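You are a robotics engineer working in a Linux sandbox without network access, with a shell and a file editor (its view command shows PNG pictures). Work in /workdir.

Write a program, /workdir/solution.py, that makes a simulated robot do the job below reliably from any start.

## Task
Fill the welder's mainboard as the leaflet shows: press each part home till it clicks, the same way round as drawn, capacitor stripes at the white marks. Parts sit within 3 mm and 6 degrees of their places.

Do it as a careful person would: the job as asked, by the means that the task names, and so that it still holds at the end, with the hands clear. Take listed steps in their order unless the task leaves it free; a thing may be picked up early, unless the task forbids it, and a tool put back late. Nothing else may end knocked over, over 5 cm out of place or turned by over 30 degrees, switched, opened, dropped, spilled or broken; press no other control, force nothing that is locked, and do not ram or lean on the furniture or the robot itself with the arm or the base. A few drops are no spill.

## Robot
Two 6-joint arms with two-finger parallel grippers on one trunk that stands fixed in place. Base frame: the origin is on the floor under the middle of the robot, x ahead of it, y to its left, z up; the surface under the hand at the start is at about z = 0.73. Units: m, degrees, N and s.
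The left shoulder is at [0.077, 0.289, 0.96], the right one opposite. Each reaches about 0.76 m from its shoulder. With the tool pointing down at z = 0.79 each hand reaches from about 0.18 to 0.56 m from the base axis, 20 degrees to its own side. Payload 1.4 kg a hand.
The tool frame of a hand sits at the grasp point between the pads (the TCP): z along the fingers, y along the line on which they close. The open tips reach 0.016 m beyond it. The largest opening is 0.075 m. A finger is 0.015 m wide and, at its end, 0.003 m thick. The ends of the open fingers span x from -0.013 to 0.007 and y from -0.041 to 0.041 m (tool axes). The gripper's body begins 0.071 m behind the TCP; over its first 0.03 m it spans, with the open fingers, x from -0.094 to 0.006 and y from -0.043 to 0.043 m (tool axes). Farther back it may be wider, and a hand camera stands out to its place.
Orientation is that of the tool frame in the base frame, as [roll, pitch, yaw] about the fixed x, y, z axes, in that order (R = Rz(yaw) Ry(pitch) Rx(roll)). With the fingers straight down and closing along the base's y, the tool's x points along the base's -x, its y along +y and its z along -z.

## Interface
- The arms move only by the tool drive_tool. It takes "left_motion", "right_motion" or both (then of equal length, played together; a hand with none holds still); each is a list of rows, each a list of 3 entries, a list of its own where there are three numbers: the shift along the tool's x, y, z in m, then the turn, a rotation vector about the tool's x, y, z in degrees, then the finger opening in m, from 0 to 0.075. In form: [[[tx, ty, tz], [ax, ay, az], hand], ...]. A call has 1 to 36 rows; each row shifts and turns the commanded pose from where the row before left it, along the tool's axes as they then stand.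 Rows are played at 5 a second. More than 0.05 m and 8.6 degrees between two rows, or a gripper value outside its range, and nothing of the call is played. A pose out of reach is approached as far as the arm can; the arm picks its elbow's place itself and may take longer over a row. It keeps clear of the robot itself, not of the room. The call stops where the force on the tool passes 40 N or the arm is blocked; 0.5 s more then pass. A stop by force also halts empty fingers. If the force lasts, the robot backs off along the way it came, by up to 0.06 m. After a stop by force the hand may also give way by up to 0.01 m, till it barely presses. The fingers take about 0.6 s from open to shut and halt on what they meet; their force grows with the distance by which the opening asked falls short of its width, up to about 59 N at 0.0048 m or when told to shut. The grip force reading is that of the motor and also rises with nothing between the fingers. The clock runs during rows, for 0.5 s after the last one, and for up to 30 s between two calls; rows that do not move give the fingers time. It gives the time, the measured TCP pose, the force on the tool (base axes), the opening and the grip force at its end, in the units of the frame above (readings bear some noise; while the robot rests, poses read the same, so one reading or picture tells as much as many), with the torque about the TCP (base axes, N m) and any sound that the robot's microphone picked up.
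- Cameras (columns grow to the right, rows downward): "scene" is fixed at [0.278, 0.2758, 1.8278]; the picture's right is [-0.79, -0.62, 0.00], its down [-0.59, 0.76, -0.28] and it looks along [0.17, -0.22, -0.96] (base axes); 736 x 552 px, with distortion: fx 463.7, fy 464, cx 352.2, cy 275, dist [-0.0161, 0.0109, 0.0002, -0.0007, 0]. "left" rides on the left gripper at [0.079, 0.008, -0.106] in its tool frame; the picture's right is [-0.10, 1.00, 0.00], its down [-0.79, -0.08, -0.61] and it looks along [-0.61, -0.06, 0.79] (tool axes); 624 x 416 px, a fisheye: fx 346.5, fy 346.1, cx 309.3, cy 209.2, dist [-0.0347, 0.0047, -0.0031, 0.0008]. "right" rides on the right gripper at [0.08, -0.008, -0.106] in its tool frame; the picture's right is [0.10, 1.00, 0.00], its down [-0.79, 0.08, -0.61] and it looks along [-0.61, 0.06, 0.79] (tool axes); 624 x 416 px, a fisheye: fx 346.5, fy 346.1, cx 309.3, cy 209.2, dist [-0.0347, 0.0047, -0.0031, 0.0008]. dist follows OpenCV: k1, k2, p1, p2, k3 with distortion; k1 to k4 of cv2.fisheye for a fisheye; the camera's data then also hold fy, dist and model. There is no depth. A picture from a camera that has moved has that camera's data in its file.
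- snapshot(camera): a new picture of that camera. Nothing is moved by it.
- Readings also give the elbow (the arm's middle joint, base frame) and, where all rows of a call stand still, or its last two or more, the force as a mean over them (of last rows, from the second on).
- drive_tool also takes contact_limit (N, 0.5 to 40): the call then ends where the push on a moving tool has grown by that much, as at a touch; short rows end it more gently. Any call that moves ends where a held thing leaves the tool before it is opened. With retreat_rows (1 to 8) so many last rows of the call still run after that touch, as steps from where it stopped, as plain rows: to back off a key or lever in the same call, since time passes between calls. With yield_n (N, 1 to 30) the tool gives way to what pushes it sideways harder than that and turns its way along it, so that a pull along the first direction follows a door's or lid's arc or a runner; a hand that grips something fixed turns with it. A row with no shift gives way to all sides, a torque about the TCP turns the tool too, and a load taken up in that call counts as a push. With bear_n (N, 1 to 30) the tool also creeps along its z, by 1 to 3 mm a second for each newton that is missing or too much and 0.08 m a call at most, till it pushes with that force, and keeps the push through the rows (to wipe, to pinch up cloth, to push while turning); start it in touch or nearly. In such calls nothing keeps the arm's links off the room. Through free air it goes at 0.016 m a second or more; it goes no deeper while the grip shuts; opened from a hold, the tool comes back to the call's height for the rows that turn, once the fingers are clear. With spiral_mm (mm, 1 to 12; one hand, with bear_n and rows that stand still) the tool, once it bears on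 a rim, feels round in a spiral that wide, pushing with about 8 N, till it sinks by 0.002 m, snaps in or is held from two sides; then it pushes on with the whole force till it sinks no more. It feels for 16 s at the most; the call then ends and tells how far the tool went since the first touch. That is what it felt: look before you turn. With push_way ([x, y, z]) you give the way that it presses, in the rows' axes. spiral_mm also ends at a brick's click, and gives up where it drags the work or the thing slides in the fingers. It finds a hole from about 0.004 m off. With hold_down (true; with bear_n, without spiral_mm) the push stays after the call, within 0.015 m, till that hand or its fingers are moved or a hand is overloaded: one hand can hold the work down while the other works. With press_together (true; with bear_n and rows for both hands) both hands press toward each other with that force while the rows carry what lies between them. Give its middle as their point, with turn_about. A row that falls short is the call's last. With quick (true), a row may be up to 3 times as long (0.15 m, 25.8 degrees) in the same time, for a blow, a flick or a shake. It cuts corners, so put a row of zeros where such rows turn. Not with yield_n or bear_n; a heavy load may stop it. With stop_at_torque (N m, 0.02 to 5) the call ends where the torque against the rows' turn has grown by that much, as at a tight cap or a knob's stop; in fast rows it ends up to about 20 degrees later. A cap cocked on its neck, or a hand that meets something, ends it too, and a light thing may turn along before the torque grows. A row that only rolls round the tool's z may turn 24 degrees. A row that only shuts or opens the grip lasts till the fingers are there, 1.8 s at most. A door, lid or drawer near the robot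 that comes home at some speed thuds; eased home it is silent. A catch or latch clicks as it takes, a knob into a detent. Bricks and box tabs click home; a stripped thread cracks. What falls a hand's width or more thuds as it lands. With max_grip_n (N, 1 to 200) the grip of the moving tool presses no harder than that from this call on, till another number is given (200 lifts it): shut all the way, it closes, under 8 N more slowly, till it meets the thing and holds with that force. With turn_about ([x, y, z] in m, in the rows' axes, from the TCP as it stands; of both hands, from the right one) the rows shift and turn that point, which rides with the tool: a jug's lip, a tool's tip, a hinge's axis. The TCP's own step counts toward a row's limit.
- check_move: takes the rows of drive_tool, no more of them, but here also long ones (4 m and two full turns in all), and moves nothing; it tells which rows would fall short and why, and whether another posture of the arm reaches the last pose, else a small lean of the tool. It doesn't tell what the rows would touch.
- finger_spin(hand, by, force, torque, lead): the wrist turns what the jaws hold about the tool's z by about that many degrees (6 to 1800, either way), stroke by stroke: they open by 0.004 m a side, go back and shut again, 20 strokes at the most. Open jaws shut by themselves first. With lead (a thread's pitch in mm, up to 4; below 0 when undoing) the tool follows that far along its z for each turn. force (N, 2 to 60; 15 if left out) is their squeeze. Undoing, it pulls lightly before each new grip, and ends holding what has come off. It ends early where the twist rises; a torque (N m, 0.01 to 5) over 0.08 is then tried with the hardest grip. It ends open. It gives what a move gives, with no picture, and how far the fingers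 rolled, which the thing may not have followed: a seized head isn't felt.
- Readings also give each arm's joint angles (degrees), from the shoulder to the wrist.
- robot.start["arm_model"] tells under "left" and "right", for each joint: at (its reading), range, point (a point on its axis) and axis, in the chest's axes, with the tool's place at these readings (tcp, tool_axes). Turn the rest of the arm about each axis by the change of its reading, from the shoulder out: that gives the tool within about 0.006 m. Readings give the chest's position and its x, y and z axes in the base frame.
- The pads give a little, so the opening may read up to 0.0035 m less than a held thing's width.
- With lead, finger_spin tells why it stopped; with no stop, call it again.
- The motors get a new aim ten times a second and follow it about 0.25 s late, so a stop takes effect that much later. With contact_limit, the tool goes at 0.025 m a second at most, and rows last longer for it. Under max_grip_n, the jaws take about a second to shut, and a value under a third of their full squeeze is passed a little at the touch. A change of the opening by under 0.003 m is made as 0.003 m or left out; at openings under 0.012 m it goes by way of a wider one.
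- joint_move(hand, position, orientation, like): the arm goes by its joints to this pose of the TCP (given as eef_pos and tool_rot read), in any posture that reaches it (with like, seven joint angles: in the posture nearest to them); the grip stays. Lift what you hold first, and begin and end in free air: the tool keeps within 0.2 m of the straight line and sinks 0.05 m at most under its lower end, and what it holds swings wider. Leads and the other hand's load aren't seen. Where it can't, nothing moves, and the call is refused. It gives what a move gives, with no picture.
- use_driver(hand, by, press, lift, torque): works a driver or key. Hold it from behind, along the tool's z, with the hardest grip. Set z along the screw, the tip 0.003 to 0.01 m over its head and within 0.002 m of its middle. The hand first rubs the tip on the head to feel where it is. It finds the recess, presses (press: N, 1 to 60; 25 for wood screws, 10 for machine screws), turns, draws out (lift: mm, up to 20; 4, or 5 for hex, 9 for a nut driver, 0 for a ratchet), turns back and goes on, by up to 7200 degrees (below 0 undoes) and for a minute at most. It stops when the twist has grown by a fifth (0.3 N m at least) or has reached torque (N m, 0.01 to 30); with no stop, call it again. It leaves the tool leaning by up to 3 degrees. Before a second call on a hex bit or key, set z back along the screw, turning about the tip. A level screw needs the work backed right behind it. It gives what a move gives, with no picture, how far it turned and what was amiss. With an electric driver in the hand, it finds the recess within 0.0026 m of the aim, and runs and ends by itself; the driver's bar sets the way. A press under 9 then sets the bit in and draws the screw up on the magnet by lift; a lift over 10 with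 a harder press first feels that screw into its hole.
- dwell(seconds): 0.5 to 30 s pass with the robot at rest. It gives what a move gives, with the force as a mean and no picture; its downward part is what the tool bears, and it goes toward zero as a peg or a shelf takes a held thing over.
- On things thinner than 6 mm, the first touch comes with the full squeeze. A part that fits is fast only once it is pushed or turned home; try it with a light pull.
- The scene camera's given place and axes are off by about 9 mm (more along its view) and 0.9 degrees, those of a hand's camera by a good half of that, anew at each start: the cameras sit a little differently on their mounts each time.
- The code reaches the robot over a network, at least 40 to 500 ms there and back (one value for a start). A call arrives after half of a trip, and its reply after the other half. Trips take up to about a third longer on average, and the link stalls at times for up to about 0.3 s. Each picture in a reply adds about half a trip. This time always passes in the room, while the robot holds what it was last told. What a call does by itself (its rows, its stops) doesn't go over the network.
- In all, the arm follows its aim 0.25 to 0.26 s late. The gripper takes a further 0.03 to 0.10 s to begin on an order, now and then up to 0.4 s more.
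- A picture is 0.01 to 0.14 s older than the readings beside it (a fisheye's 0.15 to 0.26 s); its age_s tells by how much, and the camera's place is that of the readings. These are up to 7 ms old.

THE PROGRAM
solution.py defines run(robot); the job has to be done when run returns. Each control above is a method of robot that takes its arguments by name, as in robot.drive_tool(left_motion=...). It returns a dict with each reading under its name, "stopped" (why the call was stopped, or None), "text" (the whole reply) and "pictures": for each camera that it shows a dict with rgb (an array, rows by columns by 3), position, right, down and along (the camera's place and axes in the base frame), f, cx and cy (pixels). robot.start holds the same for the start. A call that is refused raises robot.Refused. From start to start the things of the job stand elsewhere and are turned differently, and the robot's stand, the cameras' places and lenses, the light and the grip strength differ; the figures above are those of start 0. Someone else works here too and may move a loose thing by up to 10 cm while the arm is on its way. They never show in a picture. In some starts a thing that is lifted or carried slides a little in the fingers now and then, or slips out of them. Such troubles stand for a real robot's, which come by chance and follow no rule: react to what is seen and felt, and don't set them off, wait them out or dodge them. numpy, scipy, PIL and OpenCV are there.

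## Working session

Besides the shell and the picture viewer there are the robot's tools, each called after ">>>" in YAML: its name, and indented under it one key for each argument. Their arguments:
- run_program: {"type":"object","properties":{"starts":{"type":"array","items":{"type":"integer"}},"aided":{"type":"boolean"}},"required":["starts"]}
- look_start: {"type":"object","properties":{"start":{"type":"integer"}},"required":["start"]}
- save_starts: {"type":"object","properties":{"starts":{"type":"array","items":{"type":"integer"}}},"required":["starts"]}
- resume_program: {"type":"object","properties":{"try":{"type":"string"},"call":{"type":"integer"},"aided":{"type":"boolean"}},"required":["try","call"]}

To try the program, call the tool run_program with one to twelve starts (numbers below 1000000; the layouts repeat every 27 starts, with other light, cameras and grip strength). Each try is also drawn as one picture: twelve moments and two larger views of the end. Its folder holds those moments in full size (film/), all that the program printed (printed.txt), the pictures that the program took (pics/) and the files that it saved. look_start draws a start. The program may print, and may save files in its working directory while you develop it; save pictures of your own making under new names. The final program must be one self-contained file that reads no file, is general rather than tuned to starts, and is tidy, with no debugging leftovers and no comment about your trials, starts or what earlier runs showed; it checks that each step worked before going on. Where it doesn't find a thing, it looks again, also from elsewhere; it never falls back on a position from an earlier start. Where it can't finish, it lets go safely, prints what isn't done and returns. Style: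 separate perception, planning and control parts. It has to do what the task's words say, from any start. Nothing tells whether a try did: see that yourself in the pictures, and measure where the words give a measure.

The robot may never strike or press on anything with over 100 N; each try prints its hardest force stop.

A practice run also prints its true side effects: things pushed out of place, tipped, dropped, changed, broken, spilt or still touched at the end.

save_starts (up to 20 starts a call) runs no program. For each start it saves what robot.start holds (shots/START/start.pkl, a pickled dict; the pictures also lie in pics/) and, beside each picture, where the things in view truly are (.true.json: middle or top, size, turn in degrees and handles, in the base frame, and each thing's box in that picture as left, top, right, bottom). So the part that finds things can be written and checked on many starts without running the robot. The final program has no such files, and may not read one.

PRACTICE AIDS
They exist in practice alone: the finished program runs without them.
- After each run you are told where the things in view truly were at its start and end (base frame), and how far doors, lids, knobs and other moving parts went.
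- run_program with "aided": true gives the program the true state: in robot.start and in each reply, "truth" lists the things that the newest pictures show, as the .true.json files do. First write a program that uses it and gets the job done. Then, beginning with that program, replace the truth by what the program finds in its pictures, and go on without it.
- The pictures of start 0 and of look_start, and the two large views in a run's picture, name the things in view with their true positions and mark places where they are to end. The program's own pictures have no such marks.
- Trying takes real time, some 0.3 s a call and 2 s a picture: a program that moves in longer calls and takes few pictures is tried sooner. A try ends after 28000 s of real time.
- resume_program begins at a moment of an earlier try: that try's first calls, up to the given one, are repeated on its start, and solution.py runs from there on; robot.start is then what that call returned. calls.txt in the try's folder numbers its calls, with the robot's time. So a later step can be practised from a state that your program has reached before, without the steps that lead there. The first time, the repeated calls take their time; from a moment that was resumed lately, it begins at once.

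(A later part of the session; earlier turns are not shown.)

```bash
cd /workdir/dev; cat src/c1_view.py
```

```text
HERE = np.eye(4)
TABLE = 0.73
WORK_AREA = np.array([[0.24, -0.62], [0.72, 0.62]])
SIGHT = 0.42
UNLIKE = 9.0


class Item:
    """A loose part and where it was last seen."""

    def __init__(self, kind, frame):
        self.kind, self.frame = kind, frame
        self.merit = self.likeness = self.fill = 0.0

    def centre(self):
        return apply(self.frame, self.kind.middle)


class Scene:
    """What is known of the board and its parts."""

    def __init__(self):
        self.board = None
        self.filled = []
        self.loose = []

    def move_board(self, board):
        """Take a better estimate of the board's pose; the parts were placed by it."""
        for item in self.loose:
            item.frame = board @ inverse(self.board) @ item.frame
        self.board = board

    def missing(self, kind):
        """How many parts of this kind are neither on the board nor known to lie somewhere."""
        wanted = sum(place.kind is kind and place not in self.filled for place in LEAFLET)
        return wanted - sum(item.kind is kind for item in self.loose)

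    def table(self):
        return TABLE if self.board is None else self.board[2, 3] - BOARD_HEIGHT

    def on_table(self):
        return [item for item in self.loose if item.centre()[2] < self.table() + 0.6 * item.kind.size.max()]

    def board_pieces(self):
        return ([(BARE_BOARD, HERE)] + [(place.shape, place.frame) for place in LEAFLET]
                + [(place.kind.shape, place.seat) for place in self.filled])


def in_work_area(points):
    return ((points[..., :2] > WORK_AREA[0]) & (points[..., :2] < WORK_AREA[1])).all(axis=-1)


def disc(radius):
    return cv2.getStructuringElement(cv2.MORPH_ELLIPSE, (2 * radius + 1,) * 2)


def tones(image):
    return np.log(np.asarray(image, np.float32) + 30)


def mismatch(seen, expected, shade, tint):
    """How unlike two colours are, given their leeway in brightness and in hue."""
    difference = tones(seen) - tones(expected)
    light = difference.mean(axis=-1)
    hue = ((difference - light[..., None]) ** 2).sum(axis=-1)
    return np.minimum((light / shade) ** 2 + hue / tint ** 2, UNLIKE)


def surface(image, region, colour):
    """A plain surface's colour across the picture, continued under what lies on it."""
    small = cv2.resize(image, None, fx=0.25, fy=0.25, interpolation=cv2.INTER_AREA)
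    region = cv2.resize(np.float32(region), None, fx=0.25, fy=0.25, interpolation=cv2.INTER_AREA) > 0.99
    plain = np.float32(colour)
    for shade, tint, reach in ((0.3, 0.07, 10), (0.16, 0.05, 6), (0.13, 0.04, 4), (0.12, 0.035, 3)):
        weight = np.float32(region * (1 - mismatch(small, plain, shade, tint) / UNLIKE) ** 2 + 1e-6)
        stack = np.dstack([small * weight[..., None], weight])
        stack = blurred(stack, reach) + 0.01 * blurred(stack, 4 * reach)
        plain = stack[..., :3] / stack[..., 3:]
    return cv2.resize(plain, image.shape[1::-1])


class View(Picture):
    """A hand camera's picture with its place in the room."""

    def __init__(self, lens, rgb, tool, mount, hand_pieces):
        super().__init__(lens, rgb, UP)
        self.hand = Body(hand_pieces, mount)
        self.whole = np.r_[0, 0, lens.size]
        self.hold(tool, mount)
        self.balance()

    def hold(self, tool, mount):
        """Set the tool's pose in the room, and before the camera."""
        self.camera, self.mount = tool @ inverse(mount), mount
        self.up, self.hand.frame = self.camera[2, :3], mount

    def balance(self):
        """Scale the colours so that the mat has its usual one."""
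        image = self.image[::4, ::4]
        red, green, blue = np.moveaxis(image, -1, 0)
        mat = (blue > 1.15 * red) & (blue > green) & (green > 0.72 * blue) & (blue > 80) & (blue < 250)
        if mat.sum() > 200:
            self.image *= np.float32(MAT) / np.median(image[mat], axis=0)

    def body(self, pieces, frame):
        return Body(pieces, inverse(self.camera) @ frame)

    def part(self, item):
        return self.body([(item.kind.shape, HERE)], item.frame)

    def fixtures(self, scene):
        return [self.body(scene.board_pieces(), scene.board), self.body([(CRADLE, HERE)], scene.board), self.hand]

    def scenery(self, scene, without=None):
        return self.fixtures(scene) + [self.part(item) for item in scene.loose if item is not without]

    def ground(self, pixels, height):
        """Where the rays through these pixels meet a level plane."""
        rays = self.lens.ray(pixels) @ self.camera[:3, :3].T
        return self.camera[:3, 3] + rays * (height - self.camera[2, 3]) / np.minimum(rays[..., 2:], -0.05)

    def pixel(self, point):
        return self.lens.project(apply(inverse(self.camera), point))

    def exposure(self, body, others):
        """The share of a body that is in the picture and not hidden."""
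        pixels = self.lens.project(body.points())
        window = self.lens.window(body.points(), 1)
        if (window[2:] - window[:2]).min() < 4:
            return 0.0
        shown, alone = (Rendering(self.lens, bodies, window, self.up, 1).mask(0).sum()
                        for bodies in ([body] + others, [body]))
        return shown / max(alone, 1) * ((pixels > 0) & (pixels < self.lens.size)).all(axis=1).mean()

    def find_mount(self, expected, prior):
        """Where the tool truly sits before the camera, from the fingers' outline."""
        fits = []
        for depth in (-7 * MM, 0, 7 * MM):
            bodies = [Body(self.hand.pieces, shifted(self.mount, UP * depth))]
            self.slide(bodies, 0, 24, 3)
            fits.append(self.fit(bodies, 0, prior, (6, 4, 3, 3, 2, 2, 1.5, 1, 1), expected))
        return max(fits, key=lambda fit: fit.likeness)

    def guess_board(self):
        """The board's rough pose: where a rectangle of its size takes in the most green and the least mat."""
        red, green, blue = np.moveaxis(blurred(self.image, 1.5), -1, 0)
        votes = np.float32((green > 1.25 * red) & (green > 1.15 * blue)) - ((blue > 1.25 * red) & (blue > 1.1 * green))
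        votes[Rendering(self.lens, [self.hand], self.whole, self.up, 1).mask(0)] = 0
        cell, height = 4 * MM, TABLE + BOARD_HEIGHT
        points = np.dstack(np.meshgrid(*(np.arange(*span, cell) for span in WORK_AREA.T), height))
        plan = cv2.remap(votes, np.float32(self.pixel(points)), None, cv2.INTER_LINEAR)
        offsets = np.dstack(np.meshgrid(row(101, cell), row(101, cell), 0))
        guesses = []
        for yaw in np.arange(-135, -45, 2) * DEG:
            inside = (np.abs(offsets @ turn(UP * yaw)) <= np.ptp(BARE_BOARD.outline, axis=0) / 2).all(axis=-1)
            score = cv2.filter2D(plan, -1, np.float32(inside), borderType=cv2.BORDER_CONSTANT)
            guesses.append((score.max(), upright(points[np.unravel_index(score.argmax(), score.shape)], yaw)))
        return max(guesses, key=lambda guess: guess[0])[1]

    def fit_board(self, scene, rough=False, extra=()):
        """The board's pose before the camera."""
        bodies = self.scenery(scene) + list(extra)
        if rough:
            whole = [Body(bodies[0].pieces + bodies[1].pieces, bodies[0].frame), self.hand]
            self.slide(whole, 0, 60, 5)
            bodies[0].frame = self.fit(whole, 0, spread(20, 5), (8, 6, 4, 3)).frame
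        for scale in (3, 1.8, 1):
            bodies[1].frame = bodies[0].frame
            fit = self.fit(bodies, 0, spread(5, 1.5), (scale,))
        return fit

    def fit_item(self, item, others, prior, reach=0, scales=(4, 2.5, 1.5, 1)):
        """A part's pose in the room; the prior is in the room's axes."""
        bodies = [self.part(item)] + others
        if reach:
            self.slide(bodies, 0, reach, 2.5)
            self.keep_height(bodies[0], item)
        fit = self.fit(bodies, 0, carried(prior, pose(rotation=item.frame[:3, :3])), scales)
        fit.frame = self.camera @ fit.frame
        return fit

    def keep_height(self, body, item):
        """Move a body along its ray, back to the item's height."""
        seen = apply(body.frame, item.kind.middle)
        share = (item.centre()[2] - self.camera[2, 3]) / min(self.camera[2, :3] @ seen, -0.02)
        body.frame = shifted(body.frame, seen * (share - 1))


class Search:
    """Finds the loose parts in a view: what the bare scene doesn't explain is matched to them."""

    def __init__(self, view, scene):
        self.view, self.scene = view, scene
        self.bodies = view.fixtures(scene)
        drawn = Rendering(view.lens, self.bodies, view.whole, view.up, 1)
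        points = view.ground(np.dstack(np.meshgrid(*map(np.arange, view.lens.size))), scene.table())[..., :2]
        near = in_work_area(points) & (np.linalg.norm(points - view.camera[:2, 3], axis=-1) < SIGHT)
        on_mat, on_board = drawn.patch == 0, (drawn.paints == PCB).all(axis=1)[drawn.patch]
        self.novelty = mismatch(view.image, drawn.paint(drawn.match_colours(view.image, 1.5)), 0.3, 0.1)
        for region, colour, tint in ((on_mat, MAT, 0.035), (on_board, PCB, 0.07)):
            plain = surface(view.image, region & near, colour)
            shade = np.where(view.image.sum(axis=-1) < plain.sum(axis=-1), 0.17, 0.09)
            self.novelty[region] = mismatch(view.image, plain, shade, tint)[region]
        table = self.table_top(points, on_mat & near & (mismatch(view.image, MAT, 0.3, 0.06) < 4))
        self.on_mat, self.on_board = (cv2.erode(np.uint8(region & near), disc(2)) > 0
                                      for region in (on_mat & table, on_board))

    @staticmethod
    def table_top(points, mat):
        """Pixels that lie within the outline of the mat."""
        mat = cv2.erode(np.uint8(mat), disc(2)) > 0
        cells = np.clip((points - WORK_AREA[0]) / (2 * MM), 0, 999).astype(np.int32)
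        plan = np.zeros((1000, 1000), np.uint8)
        if mat.any():
            cv2.fillConvexPoly(plan, cv2.convexHull(cells[mat]), 1)
        return plan[cells[..., 1], cells[..., 0]] > 0

    def update(self):
        """Follow the known parts that are in view, and forget those that have gone."""
        view, scene, confirmed = self.view, self.scene, []
        for item in sorted(scene.loose, key=self.distance):
            others = view.scenery(scene, item)
            if self.distance(item) > SIGHT or view.exposure(view.part(item), others) < 0.75:
                continue
            found = self.refined(item, others, reach=14)
            if found.likeness > 0.5 and found.fill > 0.1 and not self.overlaps(found, item):
                item.frame, item.likeness = found.frame, found.likeness
                confirmed.append(item)
            else:
                scene.loose.remove(item)
        return confirmed

    def discover(self, poses, region):
        """Add to the scene the parts that lie in a region, each in one of its given poses."""
        view, found = self.view, []
        left = np.float32(region & (self.novelty > 0.6 * UNLIKE))
        for item in self.scene.loose:
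            left[self.covered(item)] = 0
        for _ in range(20):
            _, strength, _, seed = cv2.minMaxLoc(blurred(left, 3.5) * left)
            if strength < 0.55:
                break
            item = self.explain(np.array(seed), poses)
            cv2.circle(left, seed, 12, 0, -1)
            if item and self.believable(item):
                left[self.covered(item)] = 0
                if self.stands_out(item):
                    self.scene.loose.append(item)
                    found.append(item)
        return found

    def distance(self, item):
        return np.linalg.norm(item.centre() - self.view.camera[:3, 3])

    def covered(self, item, margin=4):
        drawn = Rendering(self.view.lens, [self.view.part(item)], self.view.whole, self.view.up, 1)
        return cv2.dilate(np.uint8(drawn.mask(0)), disc(margin)) > 0

    def stands_out(self, item):
        """Whether a part is in full view, and more than a piece of some larger thing."""
        view = self.view
        around = self.covered(item, 9) & ~self.covered(item)
        for other in self.scene.loose:
            around &= ~self.covered(other)
        return (around.any() and (self.novelty[around] > 0.6 * UNLIKE).mean() < 0.4
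                and view.exposure(view.part(item), view.scenery(self.scene)) > 0.75 and not self.overlaps(item))

    @staticmethod
    def believable(item):
        return item.likeness > 0.72 and item.fill > 0.25

    def overlaps(self, item, former=None):
        return any(np.linalg.norm(item.centre() - other.centre()) < 0.4 * (min(item.kind.size) + min(other.kind.size))
                   for other in self.scene.loose if other is not former)

    def explain(self, seed, poses):
        """The part that best accounts for the pixels round a seed."""
        guesses = [sorted((self.placed(kind, frame, seed) for frame in frames), key=lambda item: -item.merit)[:2]
                   for kind, frames in poses.items()]
        leading = sorted(guesses, key=lambda pair: -pair[0].merit)[:3]
        others = self.view.scenery(self.scene)
        fitted = [self.refined(item, others) for pair in leading for item in pair if item.merit > 0]
        return max(fitted, key=lambda item: item.merit, default=None)

    def placed(self, kind, frame, seed):
        """A part in this attitude, moved round the seed to where its colours match best."""
        view = self.view
        height = apply(frame, kind.middle)[2]
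        item = Item(kind, shifted(frame, view.ground(seed, height) - apply(frame, kind.middle)))
        body = view.part(item)
        reach = int(0.4 * np.ptp(view.lens.project(body.points()), axis=0).max()) + 2
        _, item.merit, _, best = cv2.minMaxLoc(self.gains([body], reach)[0])
        item.frame = shifted(item.frame, view.ground(seed + best - reach, height) - item.centre())
        return item

    def gains(self, bodies, reach):
        """By how many pixels the first body explains the picture better, at each shift; and its area."""
        view = self.view
        window = view.lens.window(bodies[0].points(), 1)
        total = np.zeros((2 * reach + 1,) * 2, np.float32)
        if (window[2:] - window[:2]).min() < 4:
            return total, 1
        drawn = Rendering(view.lens, bodies, window, view.up, 1)
        size, middle = tuple(window[2:] - window[:2] + 2 * reach), tuple((window[2:] + window[:2] - 1) / 2)
        image, novelty = (cv2.getRectSubPix(np.float32(layer), size, middle) for layer in (view.image, self.novelty))
        shown = drawn.mask(0)
        levels = np.round(drawn.colours[:, 0] / drawn.paints[:, 0] * 3)
        classes = np.unique(np.c_[drawn.paints, levels], axis=0, return_inverse=True)[1].ravel()[drawn.patch]
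        for index in np.unique(classes[shown]):
            mask = shown & (classes == index)
            colour = drawn.colours[drawn.patch[mask]].mean(axis=0)
            gain = novelty - mismatch(image, colour, 0.27, 0.075 + 0.3 * tones(colour).std()) - 1
            total += cv2.matchTemplate(np.float32(gain), np.float32(mask), cv2.TM_CCORR)
        return total / UNLIKE, max(shown.sum(), 1)

    def refined(self, item, others, reach=0):
        """The item fitted to the picture; its merit is the area that it explains, by how well."""
        fit = self.view.fit_item(item, others, spread((8, 8, 2.5), (1, 1, 20)), reach, (3, 2, 1.3, 1))
        item = Item(item.kind, fit.frame)
        gain, area = self.gains([self.view.part(item)] + others, 0)
        item.likeness, item.fill = fit.likeness, gain[0, 0] / area
        item.merit = gain[0, 0] * max(fit.likeness - 0.5, 0) ** 2
        return item


def standing_poses(kinds, table):
    """Upright poses in which the parts are laid out."""
    return {kind: [upright(UP * table, (yaw - 90) * DEG) for yaw in (-36, -12, 12, 36)] for kind in kinds}
```

```bash
cd /workdir/dev; cat src/d_kinematics.py src/e_planning.py
```

```text
# --------------------------------------------------------------- Arm model

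JOINTS = [0, 1, 3, 4, 5, 6]
SHOULDER, ELBOW = 1, 2
ELBOW_MIN = 25 * DEG


class Chain:
    """Forward and inverse kinematics of one arm, as its motors read."""

    def __init__(self, start, hand):
        model = start["arm_model"][hand]
        chest = pose(start["chest position"], np.array(start["chest axes"]).T)
        self.zero = np.radians(model["at"])[JOINTS]
        self.limits = np.radians(model["range"])[JOINTS].T
        self.limits[0, ELBOW] = ELBOW_MIN
        self.points = apply(chest, np.array(model["point"])[JOINTS])
        axes = np.array(model["axis"])[JOINTS] @ chest[:3, :3].T
        self.axes = axes / np.linalg.norm(axes, axis=1, keepdims=True)
        tool = chest @ pose(model["tcp"], np.array(model["tool_axes"]).T)
        self.tool = pose(tool[:3, 3], turn(turn_vector(tool[:3, :3])))

    def solve(self, joints):
        """Tool pose and its Jacobian in the base axes."""
        frame, axes, points = np.eye(4), [], []
        for axis, point, angle in zip(self.axes, self.points, joints - self.zero):
            axes.append(frame[:3, :3] @ axis)
            points.append(apply(frame, point))
            rotation = turn(axis * angle)
            frame = frame @ pose(point - rotation @ point, rotation)
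        frame = frame @ self.tool
        axes = np.array(axes)
        return frame, np.vstack([np.cross(axes, frame[:3, 3] - points).T, axes.T])

    def forward(self, joints):
        return self.solve(joints)[0]

    def reach(self, goal, joints):
        """Joints nearest to the goal pose, and how far they miss it."""
        weight = np.array([1, 1, 1, 0.3, 0.3, 0.3])
        for _ in range(30):
            frame, jacobian = self.solve(joints)
            error = weight * pose_error(frame, goal)
            free = np.ones(6, bool)
            for _ in range(2):
                usable = weight[:, None] * jacobian * free
                step = np.linalg.solve(usable.T @ usable + 1e-5 * np.eye(6), usable.T @ error)
                free &= np.where(step > 0, joints < self.limits[1], joints > self.limits[0])
                if free.all():
                    break
            step *= min(1.0, 0.4 / max(np.abs(step).max(), 1e-9))
            moved = np.clip(joints + step, *self.limits)
            if np.abs(moved - joints).max() < 1e-5:
                break
            joints = moved
        return joints, np.linalg.norm(error)

    def read(self, reply, hand):
        """Joint angles refined by the finer reading of the tool's pose."""
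        joints = np.radians(reply[hand + "_joint angles"])[JOINTS]
        frame, jacobian = self.solve(joints)
        error = pose_error(frame, read_pose(reply, hand))
        weight = spread(0.08, 0.05)
        normal = jacobian.T @ weight @ jacobian + np.eye(6) / (0.04 * DEG) ** 2
        return joints + np.linalg.solve(normal, jacobian.T @ weight @ error)


def pose_error(frame, goal):
    """Shift and turn from a pose to a goal, in the base axes."""
    return np.r_[goal[:3, 3] - frame[:3, 3], turn_vector(goal[:3, :3] @ frame[:3, :3].T)]


def read_pose(reply, hand):
    rotation = Rotation.from_euler("xyz", reply[hand + "_tool_rot"], degrees=True)
    return pose(reply[hand + "_eef_pos"], rotation.as_matrix())


class Calibration:
    """Each arm's joint and tool offsets and the board's pose, filtered from sightings of the board."""

    def __init__(self, chains):
        self.chains = chains
        self.slots = {hand: np.arange(12) + 12 * k for k, hand in enumerate(chains)}
        self.state = np.zeros(30)
        arm = np.r_[np.array([1.5, 0.7, 0.7, 2, 2, 2]) * DEG, [1.5 * MM] * 2, 2.5 * MM, [0.3 * DEG] * 3]
        board = np.r_[0.1, 0.1, 6 * MM, 0.1 * DEG, 0.1 * DEG, 20 * DEG]
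        self.covariance = np.diag(np.r_[arm, arm, board] ** 2)
        self.board = None

    def offsets(self, hand):
        values = self.state[self.slots[hand]]
        return values[:6], step_pose(values[6:])

    def tool(self, hand, links):
        """The true tool pose, and its Jacobian in the base axes."""
        joints, tip = self.offsets(hand)
        frame, jacobian = self.chains[hand].solve(links + joints)
        return frame @ tip, jacobian

    def reach(self, hand, goal, links):
        joints, tip = self.offsets(hand)
        reached, miss = self.chains[hand].reach(goal @ inverse(tip), links + joints)
        return reached - joints, miss

    def sight(self, hand, links, seen, information):
        """Take in the board's pose as seen in the tool's frame; False if it can't be right."""
        if self.board is None:
            found = self.tool(hand, links)[0] @ seen
            self.board = upright((*found[:2, 3], TABLE + BOARD_HEIGHT), yaw_of(found))
        tool, jacobian = self.tool(hand, links)
        error = step_between(tool @ seen, self.board)
        lever = adjoint(inverse(seen))
        slope = np.zeros((6, 30))
        slope[:, self.slots[hand]] = -lever @ np.c_[adjoint(pose(rotation=tool[:3, :3].T)) @ jacobian, np.eye(6)]
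        slope[:, 24:] = np.eye(6)
        noise = 4 * np.linalg.inv(information + spread(50, 20)) + lever @ np.linalg.inv(spread(0.7, 0.15)) @ lever.T
        weight = np.linalg.inv(slope @ self.covariance @ slope.T + noise)
        if error @ weight @ error > 100:
            return False
        gain = self.covariance @ slope.T @ weight
        step = -gain @ error
        self.state += step
        self.board = self.board @ step_pose(step[24:])
        self.covariance -= gain @ slope @ self.covariance
        return True


# ---------------------------------------------------------------- Planning

SIDES = {"left": 1, "right": -1}
WIDEST = 0.075
CARRY_HEIGHT = 68 * MM
# The hand's camera, in the tool frame, has to stay ahead of the robot's body.
HAND_CAMERA = np.array([0.08, 0, -0.106])
BODY_FRONT = 0.21
LEAFLET_STAND = (pose((0, 0.18, -BOARD_HEIGHT), turn([-12 * DEG, 0, 0])) @ pose((0, 0.02, 0.2)),
                 np.array([0.33, 0.02, 0.2]), 0.0)
# Successive tries at a socket: by how many mm the part comes down short, along and across.
ENTRIES = ((3.5, 5.0), (4.5, 7.5), (2.5, 2.5))
# The arm is unsteady when its elbow is straighter than this.
ELBOW_SAFE = 38 * DEG


def bounds(frame, points):
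    """The box round some points: its pose, half its size, and its edges' radius."""
    return frame @ pose((points.min(axis=0) + points.max(axis=0)) / 2), np.ptp(points, axis=0) / 2, 0.0


def part_box(kind, frame):
    return frame @ pose(kind.middle), kind.size / 2, kind.size[0] / 2 if kind is CAPACITOR else 0.0


class Obstacles:
    """Boxes round everything that stands on the table."""

    def __init__(self, scene, without=()):
        board = scene.board
        hulls = CRADLE.hulls + ([] if BARE_BOARD in without else BARE_BOARD.hulls)
        self.boxes = [(board @ LEAFLET_STAND[0], *LEAFLET_STAND[1:])]
        self.boxes += [bounds(board, triangles.reshape(-1, 3)) for triangles in hulls]
        self.boxes += [bounds(board @ place.frame, place.shape.outline) for place in LEAFLET if place not in without]
        self.boxes += [part_box(place.kind, board @ place.seat) for place in scene.filled if place not in without]
        self.boxes += [part_box(item.kind, item.frame) for item in scene.loose if item not in without]

    def clearance(self, points):
        least, middle = 0.05, points.mean(axis=0)
        radius = np.linalg.norm(points - middle, axis=1).max()
        for frame, half, rounding in self.boxes:
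            if np.linalg.norm(frame[:3, 3] - middle) < radius + np.linalg.norm(half) + least:
                beyond = np.abs(apply(inverse(frame), points)) - half + [rounding, rounding, 0]
                across = np.linalg.norm(np.maximum(beyond[:, :2], 0), axis=1) + np.minimum(beyond[:, :2].max(axis=1), 0)
                least = min(least, np.maximum(across - rounding, beyond[:, 2]).min())
        return least


class Grasp:
    """A way to hold a part: the tool's pose in the part's frame, and the width between the pads."""

    def __init__(self, kind, heading, tilt, tips=None):
        tips = kind.tips if tips is None else tips
        self.tilt, self.tips = tilt, tips
        tool = tool_pose((0, 0, 0), heading, tilt)
        pinch = kind.pinch + UP * max(tips + 5 * MM - kind.pinch[2], 0)
        height = tips + 16 * MM * np.cos(tilt) + 6.5 * MM * abs(np.sin(tilt))
        self.tool = shifted(tool, pinch + tool[:3, 2] * (pinch[2] - height) / np.cos(tilt))
        self.width = kind.size[0] if kind is CAPACITOR else np.abs(tool[:3, 1]) @ kind.size


class Entry:
    """A leaning pose over the seat, with one corner dipped in, short of the corner that it is swept into."""

    def __init__(self, kind, side, attempt=0):
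        mating = kind.plug > 0
        self.side = side
        self.sweep = np.r_[mating * [side, 1], 0]
        self.short = self.sweep * np.r_[ENTRIES[attempt], 0] * MM * ([1, 0.4, 1] if kind is COVER else 1)
        low = -self.sweep if kind.hollow else self.sweep
        lean = mating * np.array(kind.lean) * DEG
        self.corner = low * np.r_[kind.plug, 0] / 2
        rotation = turn([-low[1] * lean[1], low[0] * lean[0], 0])
        touch = self.corner - self.short + UP * (kind.rim - kind.home - mating.any() * MM)
        self.frame = pose(touch - rotation @ self.corner, rotation)


class Stop:
    """One end of a transfer: what it costs, and the gap to leave at each pad."""

    def __init__(self, cost=np.inf, gap=0.0):
        self.cost, self.gap = cost, gap


class Plan:
    """How one hand takes one part to its place, or to a spot on the table."""

    def __init__(self, hand, item, grasp, pick, drop, place=None, side=0, spot=None):
        self.hand, self.item, self.grasp, self.pick, self.drop = hand, item, grasp, pick, drop
        self.place, self.side, self.spot = place, side, spot
        self.cost = pick.cost + drop.cost


def cheapest(options):
    return min((option for option in options if option.cost < np.inf), key=lambda option: option.cost, default=None)


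class Planner:
    """Chooses grasps that suit both where a part lies and where it goes."""

    def __init__(self, calibration, scene):
        self.calibration, self.scene = calibration, scene
        self.failed = []
        camera = Shape([block(75, 0, 50, 56, -128, -92, GREY)])
        self.skins = {}
        for hand in SIDES:
            gripper = Gripper(hand)
            self.skins[hand] = ({side: shape.skin(5 * MM) for side, shape in gripper.fingers.items()},
                                np.vstack([gripper.palm.skin(10 * MM), camera.skin(8 * MM)]))

    def hand_points(self, hand, tool, opening):
        fingers, body = self.skins[hand]
        return apply(tool, np.vstack([skin + [0, side * opening / 2, 0] for side, skin in fingers.items()] + [body]))

    def strain(self, hand, tool):
        """How awkward a tool pose is for the arm; infinite if it is out of reach."""
        chain = self.calibration.chains[hand]
        offset = tool[:2, 3] - chain.points[0, :2]
        bearing = -np.arctan2(offset[1], offset[0])
        links, miss = self.calibration.reach(hand, tool, np.r_[bearing, np.radians([40, 75, 40, 90]), bearing])
        ahead = apply(chain.forward(links), HAND_CAMERA)[0] - BODY_FRONT
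        if miss > 0.5 * MM or ahead < 0 or links[ELBOW] < ELBOW_SAFE:
            return np.inf
        margin = np.minimum(links - chain.limits[0], chain.limits[1] - links) / DEG
        near_ends = np.maximum([8, 8, 32, 8, 8, 8] - margin, 0) / [3, 3, 7, 3, 3, 3]
        return (near_ends ** 2).sum() + max(2.5 - ahead / (10 * MM), 0) ** 2

    def doubt(self, hand, grasp):
        """What has failed on this part makes the same grasp, and the same hand, dearer."""
        return sum(1.5 + 1.5 * np.allclose(plan.grasp.tool, grasp.tool) for plan in self.failed if plan.hand == hand)

    def lookout(self, plan):
        """A pose over a part from which the hand's camera sees it well."""
        pick = at_height(plan.item.frame @ plan.grasp.tool, self.scene.table() + 85 * MM)
        pick = pick @ pose(rotation=turn([0, max(plan.grasp.tilt - 25 * DEG, 0), 0]))
        outward = (pick[:3, 3] - self.calibration.chains[plan.hand].points[0]) * [1, 1, 0]
        options = {back: shifted(pick, -back * MM * outward / np.linalg.norm(outward)) for back in (0, 20, 40, 60)}
        return options[min(options, key=lambda back: self.strain(plan.hand, options[back]) + back / 10)]

    def stop(self, hand, grasp, frame, obstacles, widest, wanted, passing=()):
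        """Rate a grasp on a part in this pose, and in those that it passes while held."""
        tool = frame @ grasp.tool
        others = [other @ grasp.tool for other in passing]
        cost = 0.0
        lifted = shifted(tool, UP * (self.scene.board[2, 3] + CARRY_HEIGHT - frame[2, 3]))
        for stage, weight in [(tool, 0.5), (lifted, 0.1)] + [(other, 0.5) for other in others]:
            cost += weight * self.strain(hand, stage)
            if cost == np.inf:
                return Stop()
        points = self.hand_points(hand, tool, grasp.width)
        if points[:, 2].min() < frame[2, 3] - 2 * MM:
            return Stop()
        gap = min(max(obstacles.clearance(points) / 2, 2 * MM), widest, (WIDEST - grasp.width) / 2)
        room = min([gap, obstacles.clearance(self.hand_points(hand, tool, grasp.width + 2 * gap))]
                   + [obstacles.clearance(self.hand_points(hand, other, grasp.width)) for other in others])
        if room < 0.4 * wanted:
            return Stop()
        return Stop(cost + (5 * max(1 - room / wanted, 0)) ** 2, gap)

    def table_stop(self, hand, grasp, frame, obstacles):
        return self.stop(hand, grasp, frame, obstacles, 9 * MM, 6 * MM)

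    def insertions(self, place):
        """Every hand, grasp and side by which a part can go into this place, with its rating."""
        kind, goal = place.kind, self.scene.board @ place.seat
        shared = [other for other in LEAFLET if set(other.label.split()) & set(place.label.split())]
        obstacles = Obstacles(self.scene, [BARE_BOARD] + shared + self.scene.on_table())
        twists = (0, -15, 15, -30, 30, -45, 45) if kind is CAPACITOR else (0,)
        options = []
        for hand, twist, tilt in itertools.product(SIDES, twists, range(-5, 50, 5)):
            if SIDES[hand] * goal[1, 3] > -0.1:
                grasp = Grasp(kind, (90 + twist) * DEG, tilt * DEG)
                drops = {side: self.stop(hand, grasp, goal, obstacles, 4 * MM, 4 * MM, [goal @ Entry(kind, side).frame])
                         for side in ((-1, 1) if kind.plug[0] else (0,))}
                side = min(drops, key=lambda side: drops[side].cost)
                drops[side].cost += ((tilt - (8 if kind is FUSE else 20)) / 14) ** 2 + (twist / 40) ** 2
                drops[side].cost += self.doubt(hand, grasp)
                if drops[side].cost < np.inf:
                    options.append((hand, grasp, side, drops[side]))
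        return options

    def direct(self, item, place, insertions):
        obstacles = Obstacles(self.scene, [item])
        return cheapest(Plan(hand, item, grasp, self.table_stop(hand, grasp, item.frame, obstacles), drop, place, side)
                        for hand, grasp, side, drop in insertions if SIDES[hand] * item.frame[1, 3] > -0.15)

    def plan(self, place):
        """The best plan to bring a part to this place, or to where it can be taken better; None if there is none."""
        items = [item for item in self.scene.loose if item.kind is place.kind]
        insertions = self.insertions(place)
        plan = cheapest(filter(None, (self.direct(item, place, insertions) for item in items)))
        if plan and plan.cost < min(drop.cost for *_, drop in insertions) + 9:
            return plan
        detour = cheapest(filter(None, (self.detour(item, place, insertions) for item in items)))
        return detour if detour and (plan is None or detour.pick.cost < plan.pick.cost - 5) else plan

    def spots(self, item, place, insertions):
        """Free spots on the table from which a part can go to its place, the roomiest and nearest first."""
        obstacles, goal = Obstacles(self.scene, [item]), self.scene.board @ place.seat
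        around = np.c_[circle(0.5 * np.linalg.norm(item.kind.size[:2]), 12), np.zeros(12)]
        around = np.vstack([around, around + UP * BOARD_HEIGHT])
        grid = [np.array([x, y, self.scene.table()]) for x in np.arange(0.36, 0.6, 0.04) for y in row(23, 0.04)]
        score = [np.linalg.norm(point - goal[:3, 3]) + 0.5 * np.linalg.norm(point - item.frame[:3, 3])
                 - 20 * min(obstacles.clearance(around + point), 35 * MM) for point in grid]
        least = min((drop.cost for *_, drop in insertions), default=0)
        for index, swing in itertools.product(np.argsort(score)[:30], (0, 25, -25, 50, -50)):
            spot = upright(grid[index], yaw_of(goal) + swing * DEG)
            if any(self.table_stop(hand, grasp, spot, obstacles).cost + drop.cost < least + 5
                   for hand, grasp, _, drop in insertions if drop.cost < least + 4):
                yield spot

    def standing(self, item, picks, place, insertions):
        """The best plan that takes a part by one of these grasps and stands it on a free spot."""
        obstacles, plans = Obstacles(self.scene, [item]), []
        for spot in self.spots(item, place, insertions) if picks else ():
            plans += [Plan(hand, item, grasp, pick, self.table_stop(hand, grasp, spot, obstacles), spot=spot)
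                      for hand, grasp, pick in picks]
            if min(plan.cost for plan in plans) < picks[0][2].cost + 2:
                break
        return cheapest(plans)

    def detour(self, item, place, insertions):
        """A plan that takes a part by any grasp, and stands it on a better spot."""
        kind, obstacles = item.kind, Obstacles(self.scene, [item])
        headings = range(0, 360, 30 if kind is CAPACITOR else 90)
        heights = (kind.tips, max(kind.size[2] - 11 * MM, kind.tips))
        picks = []
        for hand, heading, tilt, tips in itertools.product(SIDES, headings, (-20, -10, 0, 10, 20, 30, 40, 45, 50), heights):
            if SIDES[hand] * item.frame[1, 3] > -0.15:
                grasp = Grasp(kind, heading * DEG, tilt * DEG, tips)
                pick = self.table_stop(hand, grasp, item.frame, obstacles)
                pick.cost += (tilt / 30) ** 2 + 2 * (tips > kind.tips) + (heading != 90) + self.doubt(hand, grasp)
                if pick.cost < np.inf:
                    picks.append((hand, grasp, pick))
        return self.standing(item, sorted(picks, key=lambda option: option[2].cost)[:8], place, insertions)

    def put_back(self, plan):
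        """A plan to stand the part that is in the hand on the table again."""
        picks = [(plan.hand, plan.grasp, plan.pick)]
        return (self.standing(plan.item, picks, plan.place, self.insertions(plan.place))
                or Plan(plan.hand, plan.item, plan.grasp, plan.pick, plan.pick, spot=plan.item.frame))
```

```bash
cd /workdir/dev; cat src/f_control.py
```

```text
# ----------------------------------------------------------------- Control

STIFFNESS = np.array([80.0, 80, 80, 10, 10, 10])
# How far a command must lead its link to drag it backward and forward.
FRICTION = np.radians([[-0.58, -2.25, -0.9, -1.3, -1.22, -0.94], [0.56, 1.75, 0.8, 1.15, 1.17, 0.94]])
# Play between motor and link, and the lead at which it is taken up.
PLAY = np.radians([[0.19, 0.08, 0, 0, 0.12, 0.09], [0.15, 1.6, 1, 1, 1, 0.85]])
# How far a joint strays from where a short move should leave it.
SCATTER = np.radians([0.1, 0.08, 0.2, 0.08, 0.07, 0.1])
SMALLEST_MOVE = np.radians([0.04, 0.04, 0.08, 0.06, 0.06, 0.1])
# With a larger lead on the shoulder, the robot takes the arm to be blocked.
LARGEST_LEAD = 10 * DEG


class Halted(Exception):
    """The robot has cut a move short."""


class Arm:
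    """One arm, moved joint by joint with its friction made up for."""

    def __init__(self, robot, hand, calibration):
        self.robot, self.hand, self.calibration = robot, hand, calibration
        self.chain = calibration.chains[hand]
        self.friction = FRICTION.copy()
        self.jaw = WIDEST
        self.correction = np.eye(4)
        self.push = np.zeros(3)
        self.sounds = []
        self.command = self.chain.read(robot.start, hand)
        self.aim = self.chain.forward(self.command)
        self.in_step = False
        self.take(robot.start)

    def take(self, reply):
        self.reply = reply  #dev
        self.joints = self.chain.read(reply, self.hand)
        self.links = self.joints - PLAY[0] * np.clip((self.command - self.joints) / PLAY[1], -1, 1)
        self.opening = reply[self.hand + "_opening"]
        self.sounds += re.findall(r"\b(snap|pop)", reply.get("text", "").partition("heard:")[2])
        if "heard:" in reply.get("text", ""):  #dev
            say("heard", reply["text"].partition("heard:")[2].split("\n")[0])  #dev

    def tool(self, links=None):
        return self.correction @ self.calibration.tool(self.hand, self.links if links is None else links)[0]

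    def jacobian(self, links, point):
        """How a point that rides with the tool moves and turns, in the base axes."""
        frame, jacobian = self.calibration.tool(self.hand, links)
        return adjoint(pose(-frame[:3, :3] @ point)) @ jacobian

    def reach(self, goal, links=None):
        return self.calibration.reach(self.hand, inverse(self.correction) @ goal,
                                      self.links if links is None else links)

    def jump(self, joints):
        """Let the arm find its own way to these joints; the command is then known exactly."""
        frame = self.chain.forward(joints)
        position = frame[:3, 3].round(4)
        angles = Rotation.from_matrix(frame[:3, :3]).as_euler("xyz", degrees=True).round(1)
        like = np.insert(np.degrees(joints), 2, 0)
        try:
            self.robot.joint_move(hand=self.hand, position=position.tolist(), orientation=angles.tolist(),
                                  like=like.round(1).tolist())
        except self.robot.Refused:
            return
        self.aim = pose(position, Rotation.from_euler("xyz", angles, degrees=True).as_matrix())
        self.command, self.in_step = joints, True
        self.take(self.robot.dwell(seconds=0.6))

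    def regain_step(self):
        """In free air: after a stop, make the robot's command the one that is assumed here."""
        if not self.in_step:
            self.jump(self.links + self.friction.mean(axis=0))

    def rows_to(self, command):
        """Rows that take the commanded pose to these joints, rounded as the robot rounds them."""
        goal, rows = self.chain.forward(command), []
        step = step_between(self.aim, goal)
        count = int(max(np.linalg.norm(step[:3]) / 0.047, np.linalg.norm(step[3:]) / (8 * DEG))) + 1
        for left in range(count, 0, -1):
            step = step_between(self.aim, goal) / left
            shift, angles = step[:3].round(4), np.degrees(step[3:]).round(2)
            self.aim = self.aim @ pose(shift, turn(np.radians(angles)))
            rows.append([shift.tolist(), angles.tolist(), round(float(self.jaw), 4)])
        self.command = command
        return rows

    def play(self, commands):
        """Send joint commands, five a second."""
        low, high = self.chain.limits
        commands = np.clip(commands, np.where(np.arange(6) == ELBOW, 0.5 * ELBOW_MIN, low), high)
        rows = [entry for command in commands for entry in self.rows_to(command)]
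        for first in range(0, len(rows), 36):
            reply = self.robot.drive_tool(**{self.hand + "_motion": rows[first:first + 36]})
            self.take(reply)
            if reply["stopped"] or "out of reach" in reply["text"]:
                say("!!", reply["stopped"], re.findall("out of reach.*", reply["text"]))  #dev
                self.aim, self.command, self.push = read_pose(reply, self.hand), self.joints, np.zeros(3)
                self.in_step = False
                if not reply["stopped"]:
                    self.regain_step()
                raise Halted

    def lead(self, sides):
        return np.where(sides > 0, self.friction[1], self.friction[0])

    def slack(self, share=0.6):
        """A command under which no joint slips."""
        middle = self.friction.mean(axis=0)
        return self.links + middle + share * (np.clip(self.command - self.links, *self.friction) - middle)

    def follow(self, path, least=SMALLEST_MOVE, learn=True):
        """Take the links along a path of joint angles; a joint doesn't turn back for less than the least move."""
        commands, resting = [], self.slack()
        held, sides, run = self.links, np.zeros(6), np.zeros(6)
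        for links in path:
            move = links - held
            moving = (np.abs(move) > least) | (move * sides > 0)
            turning = moving & (move * sides <= 0)
            sides = np.where(moving, np.sign(move), sides)
            if turning.any() and not commands:
                commands.append(np.where(turning, held + 0.85 * self.lead(sides), resting))
            run = np.where(turning, 0, run) + moving * np.abs(move)
            held = np.where(moving, links, held)
            commands.append(np.where(sides == 0, resting, held + self.lead(sides)))
        self.push = np.zeros(3)
        self.play(commands + commands[-1:])
        if learn and self.in_step:
            miss = np.clip(held - self.links, -0.6 * DEG, 0.6 * DEG) * (run > 0.5 * DEG)
            self.friction += 0.4 * miss * [sides < 0, sides > 0]
            self.friction = np.clip(self.friction, FRICTION - 0.9 * DEG, FRICTION + 0.9 * DEG)

    def line(self, links, goal, shares):
        """The joints at these shares of the straight way to a goal."""
        start, path = self.tool(links), []
        for share in shares:
            links = self.reach(blend(start, goal, share), links)[0]
            path.append(links)
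        return path

    def glide(self, *legs):
        """Move the tool in straight lines; a leg is a goal pose and a step length."""
        path = [self.links]
        for goal, pace in legs:
            step = step_between(self.tool(path[-1]), goal)
            count = int(max(np.linalg.norm(step[:3]), 0.3 * np.linalg.norm(step[3:])) / pace) + 2
            shares = np.arange(1, count + 1) / count
            path += self.line(path[-1], goal, 0.4 * shares + 0.3 * (1 - np.cos(np.pi * shares)))
        self.follow(path[1:], 2 * SMALLEST_MOVE)

    def creep(self, goal):
        """Go slowly toward a pose that the tool may not get to."""
        rows = int(np.linalg.norm(goal[:3, 3] - self.tool()[:3, 3]) / (2.5 * MM)) + 2
        self.follow(self.line(self.links, goal, np.arange(1, rows + 1) / rows), learn=False)

    def landing(self, links, grip, goal):
        """How a held part would miss its goal if the shoulder lowered it, and how the joints change that."""
        jacobian = self.jacobian(links, grip[:3, 3])
        onto_level = np.eye(6)
        onto_level[:2, 2] = -jacobian[:2, SHOULDER] / jacobian[2, SHOULDER]
        return onto_level @ pose_error(self.tool(links) @ grip, goal), onto_level @ jacobian

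    def nudge(self, grip, goal, height, leeway):
        """Bring a held part closer to this height over its goal with the fewest joints; False if it is there."""
        error, jacobian = self.landing(self.links, grip, goal)
        error[2] += height
        return self.correct(error, jacobian, leeway)

    def steer(self, goal, leeway):
        return self.correct(pose_error(self.tool(), goal), self.jacobian(self.links, np.zeros(3)), leeway)

    def correct(self, error, jacobian, leeway):
        error, jacobian = error / leeway, jacobian / leeway[:, None]
        if np.abs(error).max() < 1:
            return False
        options = []
        for count in range(1, 7):
            for chosen in map(list, itertools.combinations(range(6), count)):
                move = np.zeros(6)
                move[chosen] = np.linalg.lstsq(jacobian[:, chosen], error, rcond=None)[0]
                risk = ((jacobian[:, chosen] * SCATTER[chosen]) ** 2).sum()
                options.append((((jacobian @ move - error) ** 2).sum() + risk, move))
        move = min(options, key=lambda option: option[0])[1]
        self.follow([self.links + move * share for share in (0.5, 1)])
        return True

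    def lower(self, point, depth):
        """Lower a point that rides with the tool, by the shoulder alone."""
        move = np.eye(6)[SHOULDER] * -depth / self.jacobian(self.links, point)[2, SHOULDER]
        self.follow([self.links + move * share for share in np.linspace(0, 1, 6)[1:]], learn=False)

    def bear(self, point, force, way, goal=None, rows=5):
        """Press with a point that rides with the tool, ready to give this way, while the tool goes to a goal."""
        shares = np.linspace(0, 1, rows + 1)
        path = [self.links] * len(shares) if goal is None else self.line(self.links, goal, shares)
        jacobians = [self.jacobian(links, point) for links in path]
        giving = np.linalg.solve(jacobians[-1], np.r_[way / np.linalg.norm(way) * MM, 0, 0, 0]) / (0.05 * DEG)
        middle, band = self.friction.mean(axis=0), np.ptp(self.friction, axis=0) / 2
        ready = band * np.clip(giving + (path[-1] - self.links) / (0.3 * DEG), -1, 1)
        commands = [links + middle + ready + jacobian[:3].T @ push / STIFFNESS
                    for links, jacobian, push in zip(path, jacobians, np.linspace(self.push, force, len(shares)))]
        self.push = force
        self.play([commands[0] - 0.15 * ready] + commands[1:] + commands[-1:])

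    def strength(self, point):
        """The largest downward force that the arm keeps up with a point that rides with the tool."""
        lever = abs(self.jacobian(self.links, point)[2, SHOULDER])
        return (LARGEST_LEAD - self.friction[1, SHOULDER]) * STIFFNESS[SHOULDER] / lever

    def relax(self):
        """Slowly take all push off the tool."""
        rows = 2 + int(np.linalg.norm(self.push) / 4)
        self.push = np.zeros(3)
        self.play(np.linspace(self.command, self.links + self.friction.mean(axis=0), rows + 1)[1:])

    def set_jaw(self, opening):
        self.jaw = min(opening, WIDEST)
        self.play([self.slack(0.85)] * 2)


class Eye:
    """A hand's camera."""

    def __init__(self, robot, arm):
        self.robot, self.arm, self.gripper = robot, arm, Gripper(arm.hand)
        data = robot.start["pictures"][arm.hand]
        self.lens = Lens(data)
        camera = pose(data["position"], np.array([data["right"], data["down"], data["along"]]).T)
        self.mount = inverse(pose(camera[:3, 3], turn(turn_vector(camera[:3, :3])))) @ read_pose(robot.start, arm.hand)
        self.mount_prior = carried(spread((2.8, 2.8, 5.5), 0.4), self.mount)
        self.settle_mount(self.view(data))

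    def view(self, data):
        return View(self.lens, data["rgb"], self.arm.tool(), self.mount, self.gripper.pieces(self.arm.opening))

    def look(self):
        return self.view(self.robot.snapshot(camera=self.arm.hand)["pictures"][self.arm.hand])

    def settle_mount(self, view):
        fit = view.find_mount(self.mount, self.mount_prior)
        if fit.likeness > 0.55:
            self.mount, self.mount_prior = fit.frame, self.mount_prior + 0.1 * fit.information
        return fit
```

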